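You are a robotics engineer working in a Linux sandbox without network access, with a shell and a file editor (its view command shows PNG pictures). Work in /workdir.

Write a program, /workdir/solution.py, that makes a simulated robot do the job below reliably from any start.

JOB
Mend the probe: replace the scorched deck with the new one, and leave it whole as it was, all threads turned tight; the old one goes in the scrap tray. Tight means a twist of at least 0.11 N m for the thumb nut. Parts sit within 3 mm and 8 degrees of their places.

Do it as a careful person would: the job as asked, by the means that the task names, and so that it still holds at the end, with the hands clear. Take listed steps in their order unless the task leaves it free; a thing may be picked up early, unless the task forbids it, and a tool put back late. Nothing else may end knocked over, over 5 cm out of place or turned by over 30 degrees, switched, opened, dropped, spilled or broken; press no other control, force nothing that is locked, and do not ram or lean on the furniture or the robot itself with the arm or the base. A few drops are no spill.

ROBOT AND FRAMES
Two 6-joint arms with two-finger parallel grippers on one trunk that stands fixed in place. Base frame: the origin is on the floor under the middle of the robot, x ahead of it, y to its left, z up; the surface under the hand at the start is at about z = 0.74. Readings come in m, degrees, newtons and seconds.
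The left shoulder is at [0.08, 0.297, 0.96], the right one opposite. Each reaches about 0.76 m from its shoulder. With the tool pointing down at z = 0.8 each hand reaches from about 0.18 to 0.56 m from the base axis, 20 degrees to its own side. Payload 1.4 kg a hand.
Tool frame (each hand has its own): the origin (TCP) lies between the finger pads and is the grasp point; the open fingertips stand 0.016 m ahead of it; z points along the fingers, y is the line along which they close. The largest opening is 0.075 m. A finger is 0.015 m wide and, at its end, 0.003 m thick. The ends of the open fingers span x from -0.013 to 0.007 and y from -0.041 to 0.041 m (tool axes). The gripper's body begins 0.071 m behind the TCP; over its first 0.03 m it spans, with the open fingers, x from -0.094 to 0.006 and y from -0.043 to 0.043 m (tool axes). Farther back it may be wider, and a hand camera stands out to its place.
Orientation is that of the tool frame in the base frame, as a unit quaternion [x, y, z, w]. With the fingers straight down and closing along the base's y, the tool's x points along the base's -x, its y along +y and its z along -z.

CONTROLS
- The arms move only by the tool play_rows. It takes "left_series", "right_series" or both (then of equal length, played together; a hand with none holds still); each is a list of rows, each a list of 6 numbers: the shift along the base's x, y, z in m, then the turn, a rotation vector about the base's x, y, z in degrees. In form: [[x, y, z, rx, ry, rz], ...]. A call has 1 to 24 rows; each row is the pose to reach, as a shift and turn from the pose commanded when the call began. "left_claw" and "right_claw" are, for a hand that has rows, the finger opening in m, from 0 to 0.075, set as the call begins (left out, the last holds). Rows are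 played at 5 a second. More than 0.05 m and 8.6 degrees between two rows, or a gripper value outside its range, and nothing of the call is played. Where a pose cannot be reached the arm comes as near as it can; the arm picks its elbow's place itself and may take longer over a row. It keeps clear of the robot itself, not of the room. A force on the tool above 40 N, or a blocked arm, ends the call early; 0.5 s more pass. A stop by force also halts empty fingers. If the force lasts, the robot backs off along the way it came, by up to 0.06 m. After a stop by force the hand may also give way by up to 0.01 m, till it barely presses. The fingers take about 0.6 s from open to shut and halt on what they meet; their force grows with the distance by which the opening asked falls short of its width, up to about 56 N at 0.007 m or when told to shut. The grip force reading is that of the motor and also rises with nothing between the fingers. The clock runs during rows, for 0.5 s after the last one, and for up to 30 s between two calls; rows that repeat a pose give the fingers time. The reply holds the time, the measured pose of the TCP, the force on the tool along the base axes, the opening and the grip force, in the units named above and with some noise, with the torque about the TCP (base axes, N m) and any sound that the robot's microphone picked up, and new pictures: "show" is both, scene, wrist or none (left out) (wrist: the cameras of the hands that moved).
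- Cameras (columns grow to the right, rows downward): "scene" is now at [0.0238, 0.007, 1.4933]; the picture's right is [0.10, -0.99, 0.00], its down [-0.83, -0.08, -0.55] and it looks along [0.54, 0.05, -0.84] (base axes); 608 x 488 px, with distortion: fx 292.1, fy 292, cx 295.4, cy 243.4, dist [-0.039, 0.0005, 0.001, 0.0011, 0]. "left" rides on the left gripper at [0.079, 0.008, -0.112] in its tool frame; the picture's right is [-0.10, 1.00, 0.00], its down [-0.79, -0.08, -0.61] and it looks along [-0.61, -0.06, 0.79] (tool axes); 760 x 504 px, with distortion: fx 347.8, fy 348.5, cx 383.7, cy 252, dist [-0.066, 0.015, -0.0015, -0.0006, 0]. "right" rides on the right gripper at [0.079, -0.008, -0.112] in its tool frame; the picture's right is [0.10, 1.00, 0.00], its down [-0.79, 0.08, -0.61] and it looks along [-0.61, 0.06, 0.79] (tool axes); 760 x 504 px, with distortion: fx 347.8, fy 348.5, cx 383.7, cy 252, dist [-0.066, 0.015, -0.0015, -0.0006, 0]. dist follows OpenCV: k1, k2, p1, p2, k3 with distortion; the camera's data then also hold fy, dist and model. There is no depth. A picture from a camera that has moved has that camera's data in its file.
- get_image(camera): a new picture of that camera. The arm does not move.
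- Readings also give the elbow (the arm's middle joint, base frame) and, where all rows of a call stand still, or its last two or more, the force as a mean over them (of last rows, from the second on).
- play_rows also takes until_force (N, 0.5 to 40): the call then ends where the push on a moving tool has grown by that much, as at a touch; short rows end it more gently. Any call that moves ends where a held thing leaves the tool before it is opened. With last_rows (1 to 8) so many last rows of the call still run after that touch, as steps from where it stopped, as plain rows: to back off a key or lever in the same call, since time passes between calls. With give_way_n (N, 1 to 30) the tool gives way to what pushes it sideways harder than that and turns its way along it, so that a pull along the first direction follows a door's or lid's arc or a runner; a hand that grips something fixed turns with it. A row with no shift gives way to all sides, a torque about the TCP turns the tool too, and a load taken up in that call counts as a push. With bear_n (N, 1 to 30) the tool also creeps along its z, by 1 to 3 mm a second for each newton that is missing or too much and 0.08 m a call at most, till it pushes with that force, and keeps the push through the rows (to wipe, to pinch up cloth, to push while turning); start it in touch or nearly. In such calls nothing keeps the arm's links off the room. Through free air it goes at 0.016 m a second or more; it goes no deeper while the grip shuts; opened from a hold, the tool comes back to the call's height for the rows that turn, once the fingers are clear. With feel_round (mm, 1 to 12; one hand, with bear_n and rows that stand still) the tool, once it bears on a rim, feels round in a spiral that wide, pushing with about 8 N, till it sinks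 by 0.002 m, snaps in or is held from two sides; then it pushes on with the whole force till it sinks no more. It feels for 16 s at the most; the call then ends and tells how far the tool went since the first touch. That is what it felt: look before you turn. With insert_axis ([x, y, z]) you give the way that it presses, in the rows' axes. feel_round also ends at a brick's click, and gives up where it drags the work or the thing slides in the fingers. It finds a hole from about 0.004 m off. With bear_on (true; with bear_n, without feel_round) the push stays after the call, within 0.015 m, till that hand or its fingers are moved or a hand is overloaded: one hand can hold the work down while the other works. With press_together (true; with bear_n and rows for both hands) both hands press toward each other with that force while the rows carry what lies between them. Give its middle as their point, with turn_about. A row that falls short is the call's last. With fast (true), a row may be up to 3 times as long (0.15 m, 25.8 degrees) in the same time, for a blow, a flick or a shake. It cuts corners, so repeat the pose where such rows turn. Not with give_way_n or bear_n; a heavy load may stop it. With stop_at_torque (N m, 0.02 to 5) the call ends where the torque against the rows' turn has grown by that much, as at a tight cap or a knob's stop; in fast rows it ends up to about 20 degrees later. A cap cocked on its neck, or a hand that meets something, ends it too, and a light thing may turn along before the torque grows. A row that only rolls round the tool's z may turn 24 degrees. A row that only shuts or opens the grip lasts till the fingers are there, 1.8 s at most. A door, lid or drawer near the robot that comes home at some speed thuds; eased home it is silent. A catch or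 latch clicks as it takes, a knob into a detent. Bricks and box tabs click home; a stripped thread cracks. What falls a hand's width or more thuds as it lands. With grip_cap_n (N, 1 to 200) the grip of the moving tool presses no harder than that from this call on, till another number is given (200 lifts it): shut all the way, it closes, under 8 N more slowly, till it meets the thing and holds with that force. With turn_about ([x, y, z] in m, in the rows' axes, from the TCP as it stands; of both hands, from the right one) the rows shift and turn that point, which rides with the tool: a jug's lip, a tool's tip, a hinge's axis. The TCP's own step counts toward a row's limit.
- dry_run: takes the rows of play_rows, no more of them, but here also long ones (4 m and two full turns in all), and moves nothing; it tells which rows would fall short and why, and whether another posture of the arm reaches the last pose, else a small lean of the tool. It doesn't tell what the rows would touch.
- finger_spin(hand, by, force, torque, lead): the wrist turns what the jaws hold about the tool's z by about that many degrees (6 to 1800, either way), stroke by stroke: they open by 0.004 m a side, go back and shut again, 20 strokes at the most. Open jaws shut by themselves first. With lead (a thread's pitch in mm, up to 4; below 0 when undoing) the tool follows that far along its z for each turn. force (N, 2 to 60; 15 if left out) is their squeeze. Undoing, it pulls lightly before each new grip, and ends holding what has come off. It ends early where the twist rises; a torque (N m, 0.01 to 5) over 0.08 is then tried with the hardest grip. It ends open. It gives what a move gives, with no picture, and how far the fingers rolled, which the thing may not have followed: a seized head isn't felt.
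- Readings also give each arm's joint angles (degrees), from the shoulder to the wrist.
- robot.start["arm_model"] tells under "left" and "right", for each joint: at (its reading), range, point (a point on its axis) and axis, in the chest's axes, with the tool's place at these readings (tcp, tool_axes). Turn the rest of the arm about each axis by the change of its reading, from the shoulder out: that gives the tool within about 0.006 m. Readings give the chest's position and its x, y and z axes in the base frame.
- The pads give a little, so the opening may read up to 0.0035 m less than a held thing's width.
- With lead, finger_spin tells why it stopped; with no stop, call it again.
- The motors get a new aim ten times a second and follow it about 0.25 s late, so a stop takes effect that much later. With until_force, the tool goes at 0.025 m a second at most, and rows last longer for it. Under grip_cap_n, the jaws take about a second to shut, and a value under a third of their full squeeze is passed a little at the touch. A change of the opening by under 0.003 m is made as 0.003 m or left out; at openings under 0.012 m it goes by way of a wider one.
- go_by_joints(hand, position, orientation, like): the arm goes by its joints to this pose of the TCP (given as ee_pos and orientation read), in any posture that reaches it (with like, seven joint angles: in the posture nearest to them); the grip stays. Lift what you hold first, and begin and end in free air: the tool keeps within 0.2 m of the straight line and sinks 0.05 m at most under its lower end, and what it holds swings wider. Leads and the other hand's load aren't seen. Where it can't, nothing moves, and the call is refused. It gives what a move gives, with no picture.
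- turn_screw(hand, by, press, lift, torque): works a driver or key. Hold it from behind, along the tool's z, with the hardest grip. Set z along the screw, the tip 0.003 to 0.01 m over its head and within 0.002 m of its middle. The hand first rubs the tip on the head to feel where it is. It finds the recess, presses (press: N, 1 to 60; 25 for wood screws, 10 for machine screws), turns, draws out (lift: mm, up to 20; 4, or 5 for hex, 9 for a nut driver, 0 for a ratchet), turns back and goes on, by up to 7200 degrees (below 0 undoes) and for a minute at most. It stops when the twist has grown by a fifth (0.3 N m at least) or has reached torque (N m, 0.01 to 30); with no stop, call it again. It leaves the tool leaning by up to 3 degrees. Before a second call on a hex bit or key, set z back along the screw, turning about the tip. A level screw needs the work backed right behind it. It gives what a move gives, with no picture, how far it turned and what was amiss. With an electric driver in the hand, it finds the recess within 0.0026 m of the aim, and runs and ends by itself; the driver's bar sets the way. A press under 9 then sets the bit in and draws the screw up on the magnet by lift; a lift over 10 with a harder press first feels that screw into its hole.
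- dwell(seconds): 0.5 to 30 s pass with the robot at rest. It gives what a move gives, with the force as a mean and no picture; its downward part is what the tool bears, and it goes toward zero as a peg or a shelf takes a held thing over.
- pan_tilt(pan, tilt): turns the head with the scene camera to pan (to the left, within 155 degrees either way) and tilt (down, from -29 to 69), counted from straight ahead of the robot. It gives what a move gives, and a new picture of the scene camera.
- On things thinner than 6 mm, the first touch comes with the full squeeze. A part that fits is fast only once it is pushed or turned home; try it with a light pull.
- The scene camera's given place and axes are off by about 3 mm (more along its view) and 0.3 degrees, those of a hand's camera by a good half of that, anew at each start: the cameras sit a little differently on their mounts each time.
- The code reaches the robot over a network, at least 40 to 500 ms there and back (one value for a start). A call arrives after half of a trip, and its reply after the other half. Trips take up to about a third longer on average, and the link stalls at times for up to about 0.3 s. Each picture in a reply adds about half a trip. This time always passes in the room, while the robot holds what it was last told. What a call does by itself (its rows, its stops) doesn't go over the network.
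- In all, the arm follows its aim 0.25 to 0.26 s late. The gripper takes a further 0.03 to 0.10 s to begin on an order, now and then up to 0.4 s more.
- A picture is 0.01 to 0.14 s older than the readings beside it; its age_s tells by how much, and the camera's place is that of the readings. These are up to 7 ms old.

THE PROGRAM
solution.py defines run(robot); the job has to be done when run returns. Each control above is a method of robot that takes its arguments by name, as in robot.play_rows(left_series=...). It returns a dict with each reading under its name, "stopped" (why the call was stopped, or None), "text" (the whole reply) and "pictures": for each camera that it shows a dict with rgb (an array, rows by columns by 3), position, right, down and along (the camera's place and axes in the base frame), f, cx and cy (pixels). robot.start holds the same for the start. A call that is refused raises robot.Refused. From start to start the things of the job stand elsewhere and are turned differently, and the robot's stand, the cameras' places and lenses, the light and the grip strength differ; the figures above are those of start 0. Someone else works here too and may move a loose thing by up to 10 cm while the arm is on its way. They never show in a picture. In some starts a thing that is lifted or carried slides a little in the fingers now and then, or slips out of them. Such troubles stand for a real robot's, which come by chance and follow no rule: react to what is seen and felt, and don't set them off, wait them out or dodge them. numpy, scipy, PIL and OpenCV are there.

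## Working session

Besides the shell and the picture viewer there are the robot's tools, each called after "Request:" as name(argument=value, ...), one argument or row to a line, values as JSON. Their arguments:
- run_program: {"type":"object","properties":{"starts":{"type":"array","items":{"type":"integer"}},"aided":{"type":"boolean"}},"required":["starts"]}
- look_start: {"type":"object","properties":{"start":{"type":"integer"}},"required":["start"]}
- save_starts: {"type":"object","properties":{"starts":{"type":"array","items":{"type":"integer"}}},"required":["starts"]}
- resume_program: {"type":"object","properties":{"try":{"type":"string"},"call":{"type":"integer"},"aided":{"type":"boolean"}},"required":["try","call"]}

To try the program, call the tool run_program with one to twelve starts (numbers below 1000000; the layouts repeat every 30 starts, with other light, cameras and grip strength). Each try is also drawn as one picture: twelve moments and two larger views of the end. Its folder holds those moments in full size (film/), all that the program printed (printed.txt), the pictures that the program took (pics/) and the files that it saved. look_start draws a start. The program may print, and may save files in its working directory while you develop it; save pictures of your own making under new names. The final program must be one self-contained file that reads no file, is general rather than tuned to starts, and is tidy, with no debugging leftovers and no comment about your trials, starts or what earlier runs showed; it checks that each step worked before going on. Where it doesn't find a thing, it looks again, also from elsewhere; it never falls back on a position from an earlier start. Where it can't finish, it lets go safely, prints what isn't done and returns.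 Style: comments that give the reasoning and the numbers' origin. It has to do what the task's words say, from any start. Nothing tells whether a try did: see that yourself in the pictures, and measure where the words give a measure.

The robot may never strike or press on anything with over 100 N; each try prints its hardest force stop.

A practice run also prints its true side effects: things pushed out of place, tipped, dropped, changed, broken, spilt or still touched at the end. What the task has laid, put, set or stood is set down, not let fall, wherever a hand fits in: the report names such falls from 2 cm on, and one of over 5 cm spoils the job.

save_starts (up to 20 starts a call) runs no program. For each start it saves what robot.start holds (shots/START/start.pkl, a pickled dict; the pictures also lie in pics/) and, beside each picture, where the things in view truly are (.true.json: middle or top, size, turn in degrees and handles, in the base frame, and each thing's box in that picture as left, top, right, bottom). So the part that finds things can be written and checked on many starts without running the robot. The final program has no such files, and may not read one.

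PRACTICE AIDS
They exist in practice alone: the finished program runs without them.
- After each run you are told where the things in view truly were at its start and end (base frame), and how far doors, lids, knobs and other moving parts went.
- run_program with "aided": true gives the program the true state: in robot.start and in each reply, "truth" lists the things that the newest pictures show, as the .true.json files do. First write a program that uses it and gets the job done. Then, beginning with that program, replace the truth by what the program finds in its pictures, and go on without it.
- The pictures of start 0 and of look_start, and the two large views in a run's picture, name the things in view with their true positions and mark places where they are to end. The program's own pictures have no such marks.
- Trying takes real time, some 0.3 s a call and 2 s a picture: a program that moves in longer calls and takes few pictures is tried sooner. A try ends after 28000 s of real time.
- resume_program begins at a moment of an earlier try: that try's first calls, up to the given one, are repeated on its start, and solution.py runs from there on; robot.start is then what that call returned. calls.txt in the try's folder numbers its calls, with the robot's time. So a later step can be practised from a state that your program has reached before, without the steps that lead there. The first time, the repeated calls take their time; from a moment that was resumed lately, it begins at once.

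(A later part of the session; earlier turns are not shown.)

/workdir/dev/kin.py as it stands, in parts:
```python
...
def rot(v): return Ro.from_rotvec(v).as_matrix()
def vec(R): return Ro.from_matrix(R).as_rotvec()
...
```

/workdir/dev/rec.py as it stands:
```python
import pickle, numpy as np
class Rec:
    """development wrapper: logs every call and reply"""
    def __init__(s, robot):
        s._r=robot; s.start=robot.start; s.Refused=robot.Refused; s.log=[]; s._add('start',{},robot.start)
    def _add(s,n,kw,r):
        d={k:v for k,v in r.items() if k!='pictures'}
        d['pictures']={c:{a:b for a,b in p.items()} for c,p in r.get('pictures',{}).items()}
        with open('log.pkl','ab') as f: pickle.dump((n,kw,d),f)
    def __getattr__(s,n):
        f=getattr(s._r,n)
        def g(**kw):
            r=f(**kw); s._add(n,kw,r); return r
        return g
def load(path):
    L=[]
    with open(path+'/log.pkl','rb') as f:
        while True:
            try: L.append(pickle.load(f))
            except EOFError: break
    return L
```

View /workdir/pics/a.png

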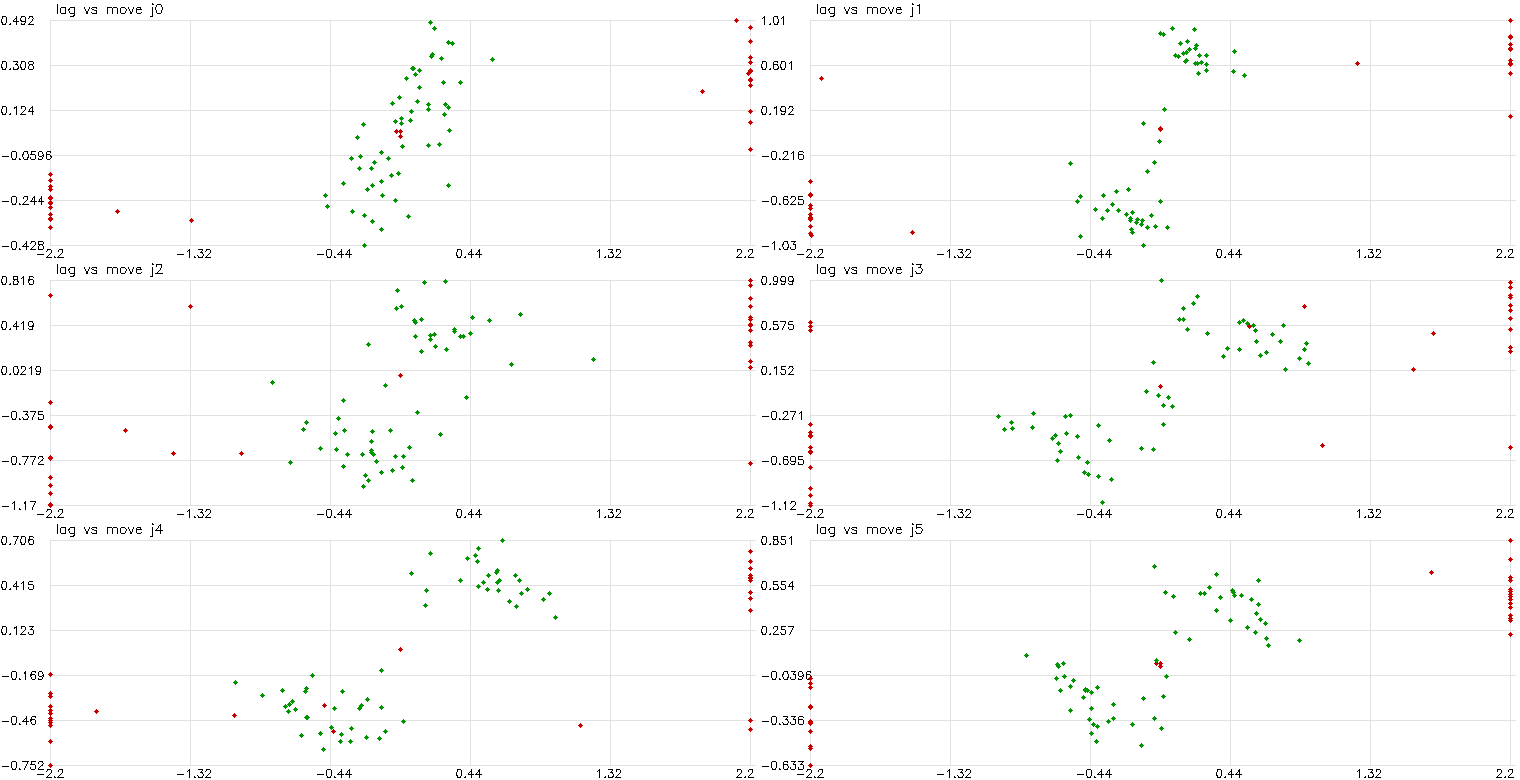

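```bash
cd /workdir; ls runs/006_start26/pics | grep png | head -20 | tr '\n' ' '; python3 - <<'E'
import sys;sys.path.insert(0,'dev')
from rec import *
import cv2
L=load('runs/006_start26')
ims=[(r['left_opening'],r['pictures']['left']['rgb']) for n,kw,r in L if n=='play_rows' and 'left' in r['pictures']]
print([o for o,_ in ims])
G=[r['pictures']['left']['rgb'] for n,kw,r in L if n=='get_image']
a=[np.clip((i/255.)**0.6*255,0,255).astype(np.uint8) for _,i in ims]+[G[0]]
cv2.imwrite('pics/a.png',np.vstack([np.hstack(a[i:i+2]) for i in (0,2,4)])[...,::-1])
E
```

```text
000_left.png 000_right.png 000_scene.png 002_right.png 003_left.png 005_right.png 006_left.png 007_right.png 009_left.png 010_right.png 011_left.png 013_right.png 014_left.png 020_left.png 025_left.png 030_left.png 035_left.png 040_left.png 044_left.png 049_left.png [0.075, 0.058, 0.0499, 0.024, 0.0]
```

View /workdir/pics/a.png

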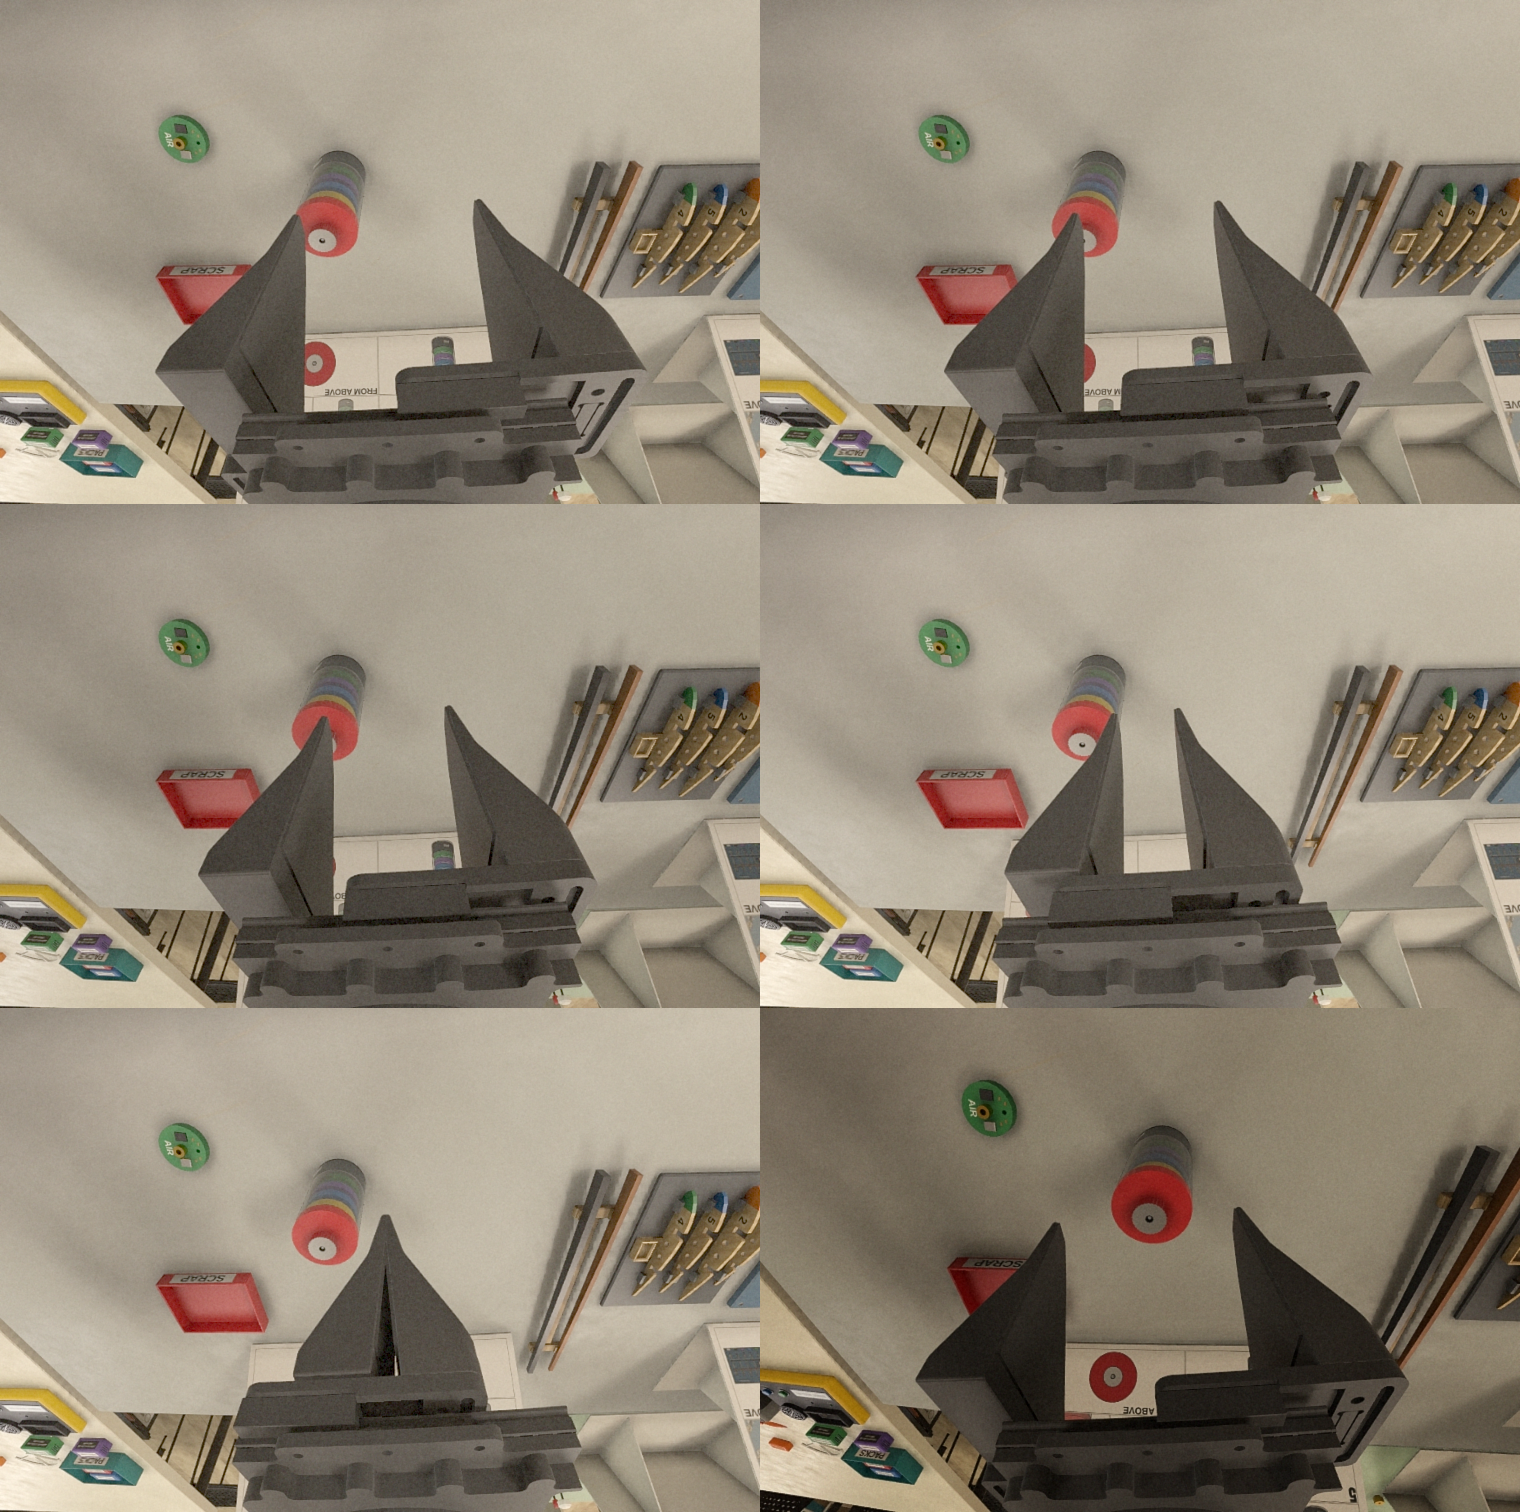

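```bash
cd /workdir; cat > dev/cam.py <<'E'
import numpy as np, cv2
from kin import rot,vec
class View:
    def __init__(s,pic):
        s.rgb=pic['rgb']; s.img=s.rgb.astype(np.float32)
        s.K=np.array([[pic['f'],0,pic['cx']],[0,pic.get('fy',pic['f']),pic['cy']],[0,0,1.]]); s.dist=np.array(pic.get('dist',np.zeros(5)),float)
        u,_,vt=np.linalg.svd(np.c_[pic['right'],pic['down'],pic['along']]); s.R=u@vt; s.t=np.array(pic['position'],float)
    def px(s,P):
        P=np.asarray(P,float); x=P[...,0]/P[...,2];y=P[...,1]/P[...,2];r=x*x+y*y;k1,k2,p1,p2,k3=s.dist
        g=1+r*(k1+r*(k2+r*k3))
        return np.stack([(x*g+2*p1*x*y+p2*(r+2*x*x))*s.K[0,0]+s.K[0,2],(y*g+p1*(r+2*y*y)+2*p2*x*y)*s.K[1,1]+s.K[1,2]],-1)
    def ray(s,uv):
        uv=np.asarray(uv,float); n=cv2.undistortPointsIter(uv.reshape(-1,1,2),s.K,s.dist,None,None,(3,20,1e-9)).reshape(uv.shape)
        return np.concatenate([n,np.ones(uv.shape[:-1]+(1,))],-1)
    def at(s,uv,img=None):
        uv=np.asarray(uv,np.float32); m=uv.reshape(-1,uv.shape[-2],2)
        o=cv2.remap(s.img if img is None else img,m[...,0],m[...,1],cv2.INTER_LINEAR,borderMode=cv2.BORDER_REPLICATE)
        return o.reshape(uv.shape[:-1]+o.shape[2:])
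E
python3 - <<'E'
import sys;sys.path.insert(0,'dev')
from rec import *;from cam import *
import cv2,pickle
tiles=[]
L=load('runs/006_start26')
for h in ('left','right'):
  ims=[r['pictures'][h]['rgb'] for n,kw,r in L if n=='play_rows' and h in r['pictures']]
  row=[cv2.resize(np.clip((i[180:330,235:535]/255.)**0.6*255,0,255).astype(np.uint8),None,fx=3,fy=3,interpolation=cv2.INTER_CUBIC) for i in (ims[0],ims[4])]
  tiles.append(np.hstack(row))
cv2.imwrite('pics/a.png',np.vstack(tiles)[...,::-1])
E
```

```text
(no output)
```

View /workdir/pics/a.png

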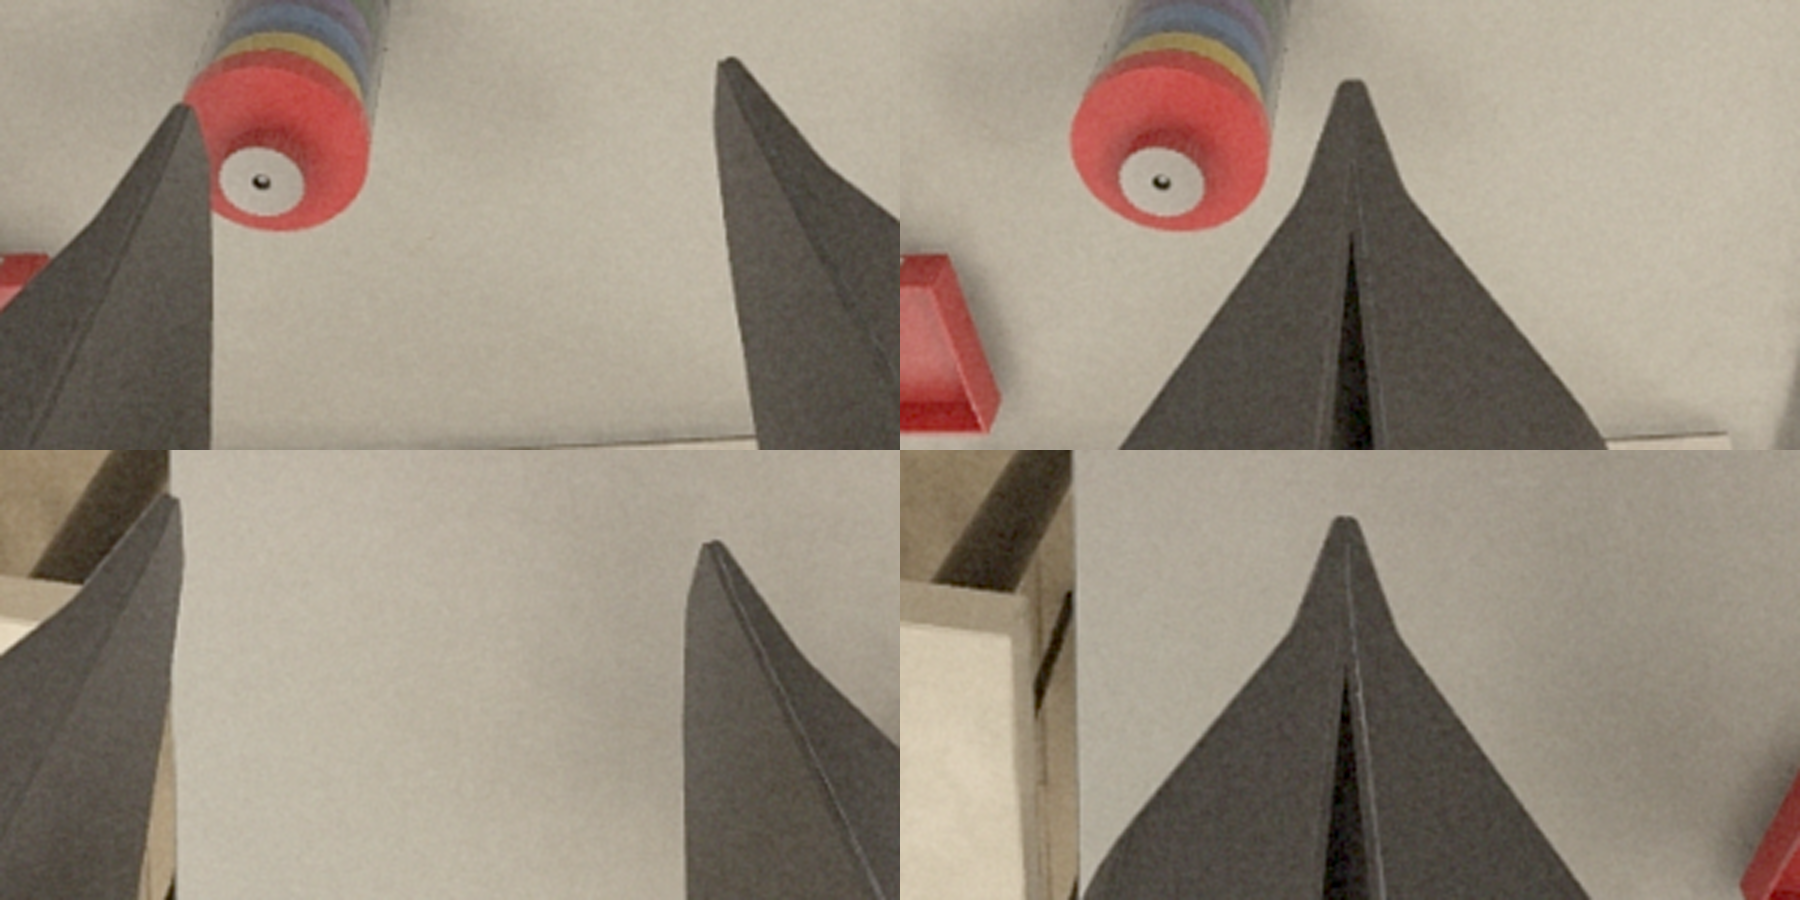

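```bash
cd /workdir; cat > dev/fing.py <<'E'
import sys;sys.path.insert(0,'dev')
from rec import *;from cam import *;from kin import *;from plot import *
import cv2,pickle
np.set_printoptions(precision=1,suppress=True,linewidth=180)
L=load('runs/006_start26');h='left'
rs=[r for n,kw,r in L if n=='play_rows' and h in r['pictures']]
ang=np.radians(np.arange(28,55,0.5)); sl=np.linspace(-1,1,1601)
out={}
for r in rs[:4]:
    v=View(r['pictures'][h]);R=Ro.from_quat(r[h+'_orientation']).as_matrix();Rc=R.T@v.R;tc=R.T@(v.t-r[h+'_ee_pos'])
    d=np.stack([-np.sin(ang)[:,None]+0*sl,0*ang[:,None]+sl,np.cos(ang)[:,None]+0*sl],-1)
    im=v.at(v.px(d@Rc)).max(-1); m=im<60
    w=r[h+'_opening']
    for i,a in enumerate(ang):
        c=np.argmin(np.abs(sl+tc[1]/0.13))
        for sg in (1,-1):
            row=m[i,c::sg];k=np.flatnonzero(np.convolve(row,np.ones(5),'same')>=3)
            if len(k)==0: continue
            a0=k[0];gap=np.flatnonzero(np.diff(k)>1);a1=k[gap[0]] if len(gap) else k[-1]
            out.setdefault((i,sg,0),[]).append((w,sl[c+sg*a0]));out.setdefault((i,sg,1),[]).append((w,sl[c+sg*a1]))
print(tc*1e3)
for sg in (1,-1):
  for side in (0,1):
    print(sg,side)
    for i,a in enumerate(ang):
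        o=np.array(out.get((i,sg,side),[]))
        if len(o)<4 or (i>12 and i%3): continue
        k,b=np.polyfit(o[:,0]/2*sg,o[:,1],1);rho=1/k
        print('  ',np.degrees(a).round(1),(tc+rho*np.array([-np.sin(a),b,np.cos(a)]))*1e3,round(np.abs(o[:,1]-k*o[:,0]/2*sg-b).max()*350,1))
E
python3 dev/fing.py
```

```text
[  78.8    7.9 -110.9]
1 0
   28.0 [-139153.1  159667.3  261746.2] 0.3
   28.5 [-5363.9  5991.9  9913.4] 8.5
   29.0 [-4559.3  4983.7  8256.5] 10.1
   29.5 [-8609.7  9140.6 15246.1] 10.6
   30.0 [ 2192.6 -2164.8 -3772.1] 7.6
   30.5 [ 3.4  1.5 17.2] 0.3
   31.0 [ 1.   1.6 18.7] 0.1
   31.5 [-0.   1.6 17.8] 0.3
   32.0 [-1.9  1.7 18.4] 0.3
   32.5 [-3.   1.6 17.6] 0.1
   33.0 [-5.3  1.7 18.7] 0.0
   33.5 [-7.1  1.9 19. ] 0.1
   34.0 [-9.   1.9 19.3] 0.3
   35.5 [-14.    2.7  19.2] 0.7
   37.0 [-19.8   3.4  20. ] 0.9
   38.5 [-26.6   4.4  21.6] 1.4
   40.0 [-30.8   4.7  19.8] 1.3
   41.5 [-24.6   2.5   6. ] 0.9
   43.0 [-26.5   2.4   2.1] 0.3
   44.5 [-27.9   2.2  -2.2] 0.1
   46.0 [-29.    2.1  -6.7] 0.1
   47.5 [-32.7   2.5  -8.6] 0.3
   49.0 [-35.2   2.6 -11.7] 0.1
   50.5 [-38.1   2.7 -14.4] 0.6
   52.0 [-687.8   46.2  488.1] 2.2
   53.5 [-2163.    136.3  1548. ] 0.9
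1 1
   28.0 [-1144.1  1513.3  2189.2] 6.6
   28.5 [-938.1 1179.6 1762.1] 14.9
   29.0 [-1648.1  1943.4  3004.5] 15.0
   29.5 [-3532.6  3988.2  6272.2] 12.2
   30.0 [ 1287.1 -1297.9 -2203.7] 10.8
   30.5 [ 3.8  3.7 16.6] 0.3
   31.0 [ 3.3  4.4 14.9] 0.1
   31.5 [ 3.8  4.8 11.6] 0.3
   32.0 [3.7 5.2 9.3] 0.3
   32.5 [3.7 5.5 7. ] 0.1
   33.0 [3.8 6.  4.7] 0.2
   33.5 [3.7 6.3 2.6] 0.3
   34.0 [3.8 6.7 0.3] 0.2
   35.5 [ 3.4  8.  -5.1] 0.1
   37.0 [  3.9   9.2 -11.5] 0.3
   38.5 [  3.8  11.5 -16.5] 0.3
   40.0 [  3.9  13.5 -21.6] 0.3
   41.5 [  4.9  15.1 -27.3] 0.2
   43.0 [  8.9  15.5 -35.9] 2.7
   44.5 [  4.5  18.9 -35.3] 0.6
   46.0 [  7.7  19.5 -42.1] 2.9
   47.5 [  3.6  22.9 -42. ] 4.9
   49.0 [  4.   23.7 -45.8] 2.4
   50.5 [  2.9  24.9 -48.2] 0.2
   52.0 [ 164.5  -32.8 -177.8] 21.6
   53.5 [ 158.8  -32.1 -170.1] 15.2
-1 0
   28.0 [-15182.3  -4578.2  28591.2] 5.0
   28.5 [ 10050.2   2959.4 -18475.9] 0.5
   30.5 [ 4.5  1.  15.3] 0.4
   31.0 [ 2.2  0.5 16.6] 0.2
   31.5 [-0.6 -0.  18.8] 0.2
   32.0 [-2.2 -0.3 18.9] 0.8
   32.5 [-3.4 -0.4 18.3] 1.7
   33.0 [-6.1 -0.4 20. ] 1.2
   33.5 [-14.   -3.   29.3] 1.2
   34.0 [-16.2  -3.6  30.1] 2.1
   35.5 [-9.2  0.9 12.5] 0.5
   37.0 [-12.7   0.7  10.6] 0.2
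   38.5 [-16.    0.5   8.3] 0.1
   40.0 [-18.9   0.6   5.5] 0.4
   41.5 [-20.5   0.8   1.4] 0.1
   43.0 [-23.5   0.5  -1.1] 0.3
   44.5 [-26.2   0.2  -4. ] 0.1
   46.0 [-28.3   0.2  -7.4] 0.2
   47.5 [-31.7  -0.1  -9.6] 0.1
   49.0 [-34.4  -0.3 -12.4] 0.3
   50.5 [-37.   -0.5 -15.4] 0.2
   52.0 [-40.5  -1.  -17.6] 0.6
   53.5 [-43.4  -1.2 -20.4] 0.2
-1 1
   28.0 [-7249.2 -2292.9 13671.1] 6.2
   28.5 [-98305.5 -30056.7 181090.5] 0.5
   30.5 [ 4.3 -1.3 15.7] 0.2
   31.0 [ 4.3 -1.8 13.2] 0.1
   31.5 [ 4.7 -2.  10.1] 0.3
   32.0 [ 4.7 -2.5  7.7] 0.3
   32.5 [ 4.7 -2.9  5.5] 0.3
   33.0 [ 4.2 -3.5  4. ] 0.1
   33.5 [ 4.2 -3.9  1.9] 0.2
   34.0 [ 3.7 -4.6  0.4] 0.1
   35.5 [ 23.6   6.3 -33.4] 6.7
   37.0 [  5.3  -6.5 -13.3] 0.1
   38.5 [  4.6  -9.2 -17.5] 0.1
   40.0 [  4.4 -11.3 -22.2] 0.4
   41.5 [  4.1 -13.4 -26.4] 0.6
   43.0 [  4.1 -15.3 -30.7] 0.7
   44.5 [  4.3 -16.8 -35.1] 0.5
   46.0 [  5.  -18.  -39.6] 0.2
   47.5 [  4.5 -20.1 -42.7] 0.4
   49.0 [  4.7 -21.3 -46.5] 0.2
   50.5 [  4.5 -22.8 -49.6] 0.1
   52.0 [  4.4 -23.8 -52.7] 0.1
   53.5 [  4.3 -23.9 -55.7] 0.1
```

```bash
cd /workdir; cat > dev/fit.py <<'E'
import numpy as np, cv2
from scipy.ndimage import gaussian_filter1d
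from kin import rot,vec
unit=lambda v:v/np.linalg.norm(v,axis=-1,keepdims=True)
def frame(a,e):
    e1=unit(e-a*(e@a)); return np.c_[e1,np.cross(a,e1),a]
def hidden(P,eye,solids):
    """P, eye in body frame; solids (x,y,r,z0,z1)"""
    d=eye-P;h=np.zeros(len(P),bool)
    for x,y,r,z0,z1 in solids:
        o=P[:,:2]-[x,y];A=(d[:,:2]**2).sum(1);B=(o*d[:,:2]).sum(1);C=(o*o).sum(1)-(r-2e-4)**2
        D=B*B-A*C;s=np.sqrt(np.maximum(D,0));t0=(-B-s)/A;t1=(-B+s)/A
        u=(z0+2e-4-P[:,2])/d[:,2];w=(z1-2e-4-P[:,2])/d[:,2]
        h|=(D>0)&(np.maximum(np.maximum(t0,np.minimum(u,w)),0)<np.minimum(np.minimum(t1,np.maximum(u,w)),1))
    return h
def outline(model,eye,gap):
    P=[];T=[];G=[]
    for k,(kind,x,y,r,z0,z1,sign) in enumerate(model['edges']):
        if kind=='ring':
            n=max(12,int(2*np.pi*r/gap));a=np.arange(n)*2*np.pi/n
            p=np.c_[x+r*np.cos(a),y+r*np.sin(a),np.full(n,z0)];t=np.c_[-np.sin(a),np.cos(a),0*a]*np.sign(eye[2]-z0)
        else:
            o=eye[:2]-[x,y];D=np.linalg.norm(o)
            if D<r*1.2: continue
            n=max(2,int((z1-z0)*D/np.linalg.norm(eye-[x,y,z0])/gap));z=z0+(np.arange(n)+.5)/n*(z1-z0);p=[];t=[]
            for s in (1,-1):
                a=np.arctan2(o[1],o[0])+s*np.arccos(r/D)
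                p.append(np.c_[np.full(n,x+r*np.cos(a)),np.full(n,y+r*np.sin(a)),z]);t.append(np.tile([0,0,s*1.],(n,1)))
            p=np.vstack(p);t=np.vstack(t)
        P.append(p);T.append(t);G.append(np.full(len(p),k))
    P,T,G=np.vstack(P),np.vstack(T),np.concatenate(G);ok=~hidden(P,eye,model['solids'])
    return P[ok],T[ok],G[ok]
def search(v,uv,n,L,signs):
    s=np.arange(-L-2,L+2.01,.5);t=np.c_[-n[:,1],n[:,0]]
    prof=sum(v.at(uv[:,None]+n[:,None]*s[:,None]+t[:,None]*k) for k in (-1,0,1))/3
    g=gaussian_filter1d(prof,1.6,axis=1,order=1)[:,4:-4]*2
    e=np.linalg.norm(g,axis=2)
    has=np.abs(signs).sum(1)>0
    e=np.where(has[:,None],np.maximum(-(g*signs[:,None]).sum(2),0),e)
    return s[4:-4],e
def peaks(s,e,mid,sig):
    w=np.sqrt(e)*np.exp(-.5*((s-mid[:,None])/sig)**2);pk=np.zeros_like(e,bool);pk[:,1:-1]=(e[:,1:-1]>=e[:,:-2])&(e[:,1:-1]>e[:,2:])
    i=np.clip((w*pk).argmax(1),1,len(s)-2);k=np.arange(len(e));a,b,c=e[k,i-1],e[k,i],e[k,i+1]
    return s[i]+.5*np.clip(.5*(a-c)/np.minimum(a-2*b+c,-1e-6),-1,1),b*pk[k,i]
def measure(v,model,c,R,L,mask=None):
    eye=-R.T@c;P,T,G=outline(model,eye,2.5*np.linalg.norm(c)/v.K[0,0]);Q=P@R.T;X=Q+c;uv=v.px(X)
    t=unit(v.px(X+1e-4*T@R.T)-uv);n=np.c_[-t[:,1],t[:,0]]
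    H,W=v.rgb.shape[:2];ok=(uv>3).all(1)&(uv<[W-4,H-4]).all(1)&(X[:,2]>.02)
    if mask is not None: ok&=v.at(uv[None],mask)[0]<.01
    Q,X,uv,n,G=Q[ok],X[ok],uv[ok],n[ok],G[ok]
    g=np.stack([((v.px(X+1e-5*e)-uv)*n).sum(1)/1e-5 for e in np.eye(3)],1)
    J=np.c_[g,np.cross(Q,g)]
    signs=np.array([e[6] for e in model['edges']],float)[G]
    return uv,n,J,G,search(v,uv,n,L,signs)
def fit(v,model,c,R,sp=.01,sa=np.radians(4),mask=None,scales=(8,5,3,2,1.5)):
    c0,R0=c.copy(),R.copy();W=np.diag([sp**-2]*3+[sa**-2]*3)
    for L in scales:
        uv,n,J,G,(s,e)=measure(v,model,c,R,int(L*1.5)+1,mask);x=np.zeros(6);x0=np.r_[c0-c,vec(R0@R.T)]
        for it in range(5):
            d,b=peaks(s,e,J@x,L*.8);r=d-J@x;k=max(L*.5*.7**it,.4)
            w=b*b/(b*b+16)/(1+(r/k)**2)**2/max(k,.8)**2
            H=J.T@(J*w[:,None])+W;x=np.linalg.solve(H,J.T@(w*d)+W@x0)
        c=c+x[:3];R=rot(x[3:])@R
    r=d-J@x
    return dict(c=c,R=R,H=H-W,r=r,w=w,b=b,G=G,uv=uv+n*(J@x)[:,None],n=n,good=np.mean((np.abs(r)<.8)&(b>3)))
def draw(v,f,z=4,pad=15):
    uv=f['uv'];x0,y0=np.maximum(uv.min(0)-pad,0).astype(int);x1,y1=(uv.max(0)+pad).astype(int)
    im=cv2.resize(np.clip((v.rgb[y0:y1,x0:x1]/255.)**.7*255,0,255).astype(np.uint8),None,fx=z,fy=z,interpolation=cv2.INTER_CUBIC)
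    for p,r,b in zip(uv,f['r'],f['b']):
        cv2.circle(im,tuple(np.round((p-[x0,y0]+.5)*z-.5).astype(int).tolist()),1,(0,255,255) if abs(r)<.8 and b>3 else (255,0,255),-1)
    return im
def tile(ims,cols,path='/workdir/pics/a.png'):
    w=max(i.shape[1] for i in ims);h=max(i.shape[0] for i in ims);W=np.zeros((h*((len(ims)+cols-1)//cols),w*cols,3),np.uint8)
    for k,i in enumerate(ims): W[k//cols*h:k//cols*h+i.shape[0],k%cols*w:k%cols*w+i.shape[1]]=i
    cv2.imwrite(path,W[...,::-1])
ANY=(0,0,0);RED=(.82,-.41,-.41);DARK=(-.58,-.58,-.58);LIGHT=(.58,.58,.58)
PROBE=dict(solids=[(0,0,.029,0,.112),(0,0,.012,.112,.126)],
  edges=[('ring',0,0,.029,0,0,DARK),('side',0,0,.029,0,.03,DARK),('ring',0,0,.029,.102,0,RED),('side',0,0,.029,.102,.112,RED),('ring',0,0,.029,.112,0,ANY),('ring',0,0,.012,.126,0,LIGHT)])
def red_blob(v):
    I=cv2.GaussianBlur(v.img,(0,0),1);m=((I[...,0]>1.9*I[...,1])&(I[...,0]>1.9*I[...,2])&(I[...,0]>40)).astype(np.uint8)
    n,lab,st,ce=cv2.connectedComponentsWithStats(m);return [(st[i,4],st[i,:2]+st[i,2:4]/2-.5,st[i,2:4]) for i in range(1,n) if st[i,4]>200]
E
cat > dev/t1.py <<'E'
import sys;sys.path.insert(0,'dev')
from rec import *;from cam import *;from fit import *;import pickle
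np.set_printoptions(precision=2,suppress=True,linewidth=180)
L=load('runs/006_start26');P=np.array([.373,.215,.74]);ims=[];out=[];RES={}
for i,(n,kw,r) in enumerate(L):
    if n!='get_image': continue
    v=View(r['pictures']['left']);c=v.R.T@(P-v.t);R=v.R.T.copy()
    top=c+R[:,2]*.108;u=v.px(top);b=min(red_blob(v),key=lambda b:np.linalg.norm(b[1]-u))
    Q=rot(np.cross(unit(top),unit(v.ray(b[1]))));c0,R0=c,R;c=Q@c;R=Q@R
    f=fit(v,PROBE,c,R);ims.append(draw(v,f,2))
    print(i,b[1]-u,'%.2f'%f['good'],(v.R@(f['c']+f['R'][:,2]*.112)+v.t-P-[0,0,.112])*1e3,np.degrees((v.R@f['R'][:,2])[:2]),[round(np.median(f['r'][(f['G']==g)&(f['b']>3)]),2) for g in range(6)])
    out.append((i,f['c'],f['R'],f['H'],f['good']))
tile(ims,8);pickle.dump(out,open('/tmp/o.pkl','wb'))
E
python3 dev/t1.py 2>/dev/null | sed 's/np.float64//g'
```

```text
16 [ 2.25 -0.27] 0.92 [ 3.81  0.73 -4.08] [-0.68 -1.36] [(0.01), (1.12), (-0.07), (-0.04), (0.02), (-0.12)]
20 [10.39 -4.64] 0.40 [0.05 5.09 1.42] [-2.46 -1.54] [(-0.01), (-0.18), (-2.76), (nan), (-0.2), (0.95)]
24 [ 3.51 -2.91] 0.90 [-0.24  2.52 -4.54] [-0.11 -0.92] [(0.07), (0.77), (-0.49), (0.0), (0.05), (-0.23)]
28 [ 3.76 -0.93] 0.54 [0.76 3.73 3.69] [-2.12  0.96] [(-0.01), (-0.25), (-0.31), (-2.79), (-0.09), (0.96)]
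32 [10.76  0.76] 0.90 [ 4.29  5.54 -3.59] [-0.45 -1.65] [(0.01), (0.03), (-0.85), (0.1), (0.03), (-0.18)]
36 [ 7.98 -2.04] 0.92 [ 2.48  4.02 -4.66] [-0.42 -1.58] [(0.02), (0.77), (-0.14), (-0.04), (0.0), (-0.09)]
40 [ 7.49 -0.83] 0.44 [-1.83  4.4   5.31] [-4.13 -0.78] [(-0.0), (-0.87), (0.49), (nan), (-0.11), (0.92)]
44 [6.77 0.13] 0.89 [ 3.82  3.04 -4.15] [-0.45 -1.36] [(0.01), (0.32), (-1.05), (0.01), (0.04), (-0.2)]
48 [ 6.97 -6.91] 0.45 [3.44 7.24 3.85] [-1.67  2.79] [(-0.02), (-0.9), (1.48), (nan), (-0.09), (0.08)]
52 [7.07 1.74] 0.94 [ 5.02 -0.29 -3.08] [-0.52 -1.29] [(0.01), (0.11), (-0.49), (0.06), (0.08), (-0.2)]
56 [ 5.92 -0.73] 0.92 [ 3.94  1.01 -3.8 ] [-0.37 -1.14] [(0.06), (0.35), (-0.41), (0.02), (0.06), (-0.14)]
60 [ 7.9  -4.28] 0.46 [2.25 7.05 4.67] [-2.63  1.7 ] [(-0.02), (-0.82), (1.33), (nan), (-0.03), (0.68)]
64 [ 8.88 -1.47] 0.48 [0.74 5.89 4.49] [-3.91 -0.  ] [(0.31), (-0.14), (-0.36), (nan), (-0.15), (1.16)]
68 [5.11 0.72] 0.90 [ 1.3   4.99 -3.72] [-0.21 -1.36] [(0.03), (0.98), (-0.09), (-0.09), (0.02), (-0.2)]
72 [11.87  1.07] 0.94 [ 7.66  2.39 -2.1 ] [-0.9  -1.73] [(-0.05), (0.5), (-0.07), (-0.03), (0.02), (-0.14)]
76 [10.24  2.17] 0.97 [ 1.37  6.91 -3.88] [-0.09 -2.25] [(nan), (nan), (-0.16), (-0.09), (0.04), (-0.22)]
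80 [12.67 -2.07] 0.46 [5.27 1.71 2.11] [-2.36  3.48] [(0.26), (-0.06), (-0.63), (nan), (-0.06), (0.22)]
84 [6.88 1.78] 0.44 [-1.5   3.46  3.97] [-3.68 -3.47] [(0.48), (0.32), (-0.62), (nan), (-0.09), (0.82)]
88 [ 4.76 -6.91] 0.44 [2.53 8.36 4.23] [-1.28  3.16] [(-0.01), (-1.05), (1.0), (nan), (-0.08), (1.5)]
92 [ 2.17 -3.89] 0.48 [-5.74  0.18  4.08] [-3.43 -2.17] [(0.0), (-0.36), (0.3), (nan), (-0.06), (1.1)]
96 [6.53 1.71] 0.95 [ 6.05 -1.02 -2.02] [-0.86 -1.43] [(0.04), (0.86), (-0.0), (-0.15), (0.03), (-0.19)]
100 [ 3.53 -0.93] 0.95 [ 1.39  3.27 -4.39] [-0.53 -1.42] [(0.04), (0.75), (-0.12), (-0.16), (0.03), (-0.2)]
104 [ 3.68 -2.45] 0.92 [ 2.34  2.73 -3.95] [-0.39 -1.74] [(0.0), (0.38), (-0.01), (-0.09), (0.01), (-0.19)]
108 [ 8.19 -2.88] 0.93 [-0.7   4.87 -4.22] [-0.13 -1.54] [(0.03), (1.19), (-0.06), (-0.12), (0.03), (-0.23)]
112 [10.51  0.91] 0.44 [4.8  3.16 0.44] [-4.77  1.76] [(nan), (nan), (-2.57), (-2.59), (-0.05), (0.02)]
116 [8.72 0.38] 0.97 [ 4.75 -3.54 -2.24] [-0.69 -1.13] [(0.02), (0.49), (-0.09), (-0.11), (0.04), (-0.22)]
121 [ 0.84 -3.78] 0.89 [ 0.24  1.18 -4.13] [-0.24 -1.08] [(0.03), (0.72), (-0.07), (-0.02), (0.04), (-0.15)]
125 [ 7.7  -0.08] 0.46 [-1.86  4.58  6.45] [-4.22 -0.91] [(-0.0), (-0.75), (0.03), (nan), (-0.16), (0.09)]
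129 [ 9.63 -0.51] 0.92 [ 0.82  5.72 -4.43] [-0.23 -1.64] [(0.01), (0.08), (-0.43), (-0.04), (0.05), (-0.23)]
133 [12.07 -0.65] 0.96 [ 0.94  7.32 -3.87] [-0.01 -2.09] [(nan), (nan), (-0.29), (-0.06), (0.03), (-0.2)]
```

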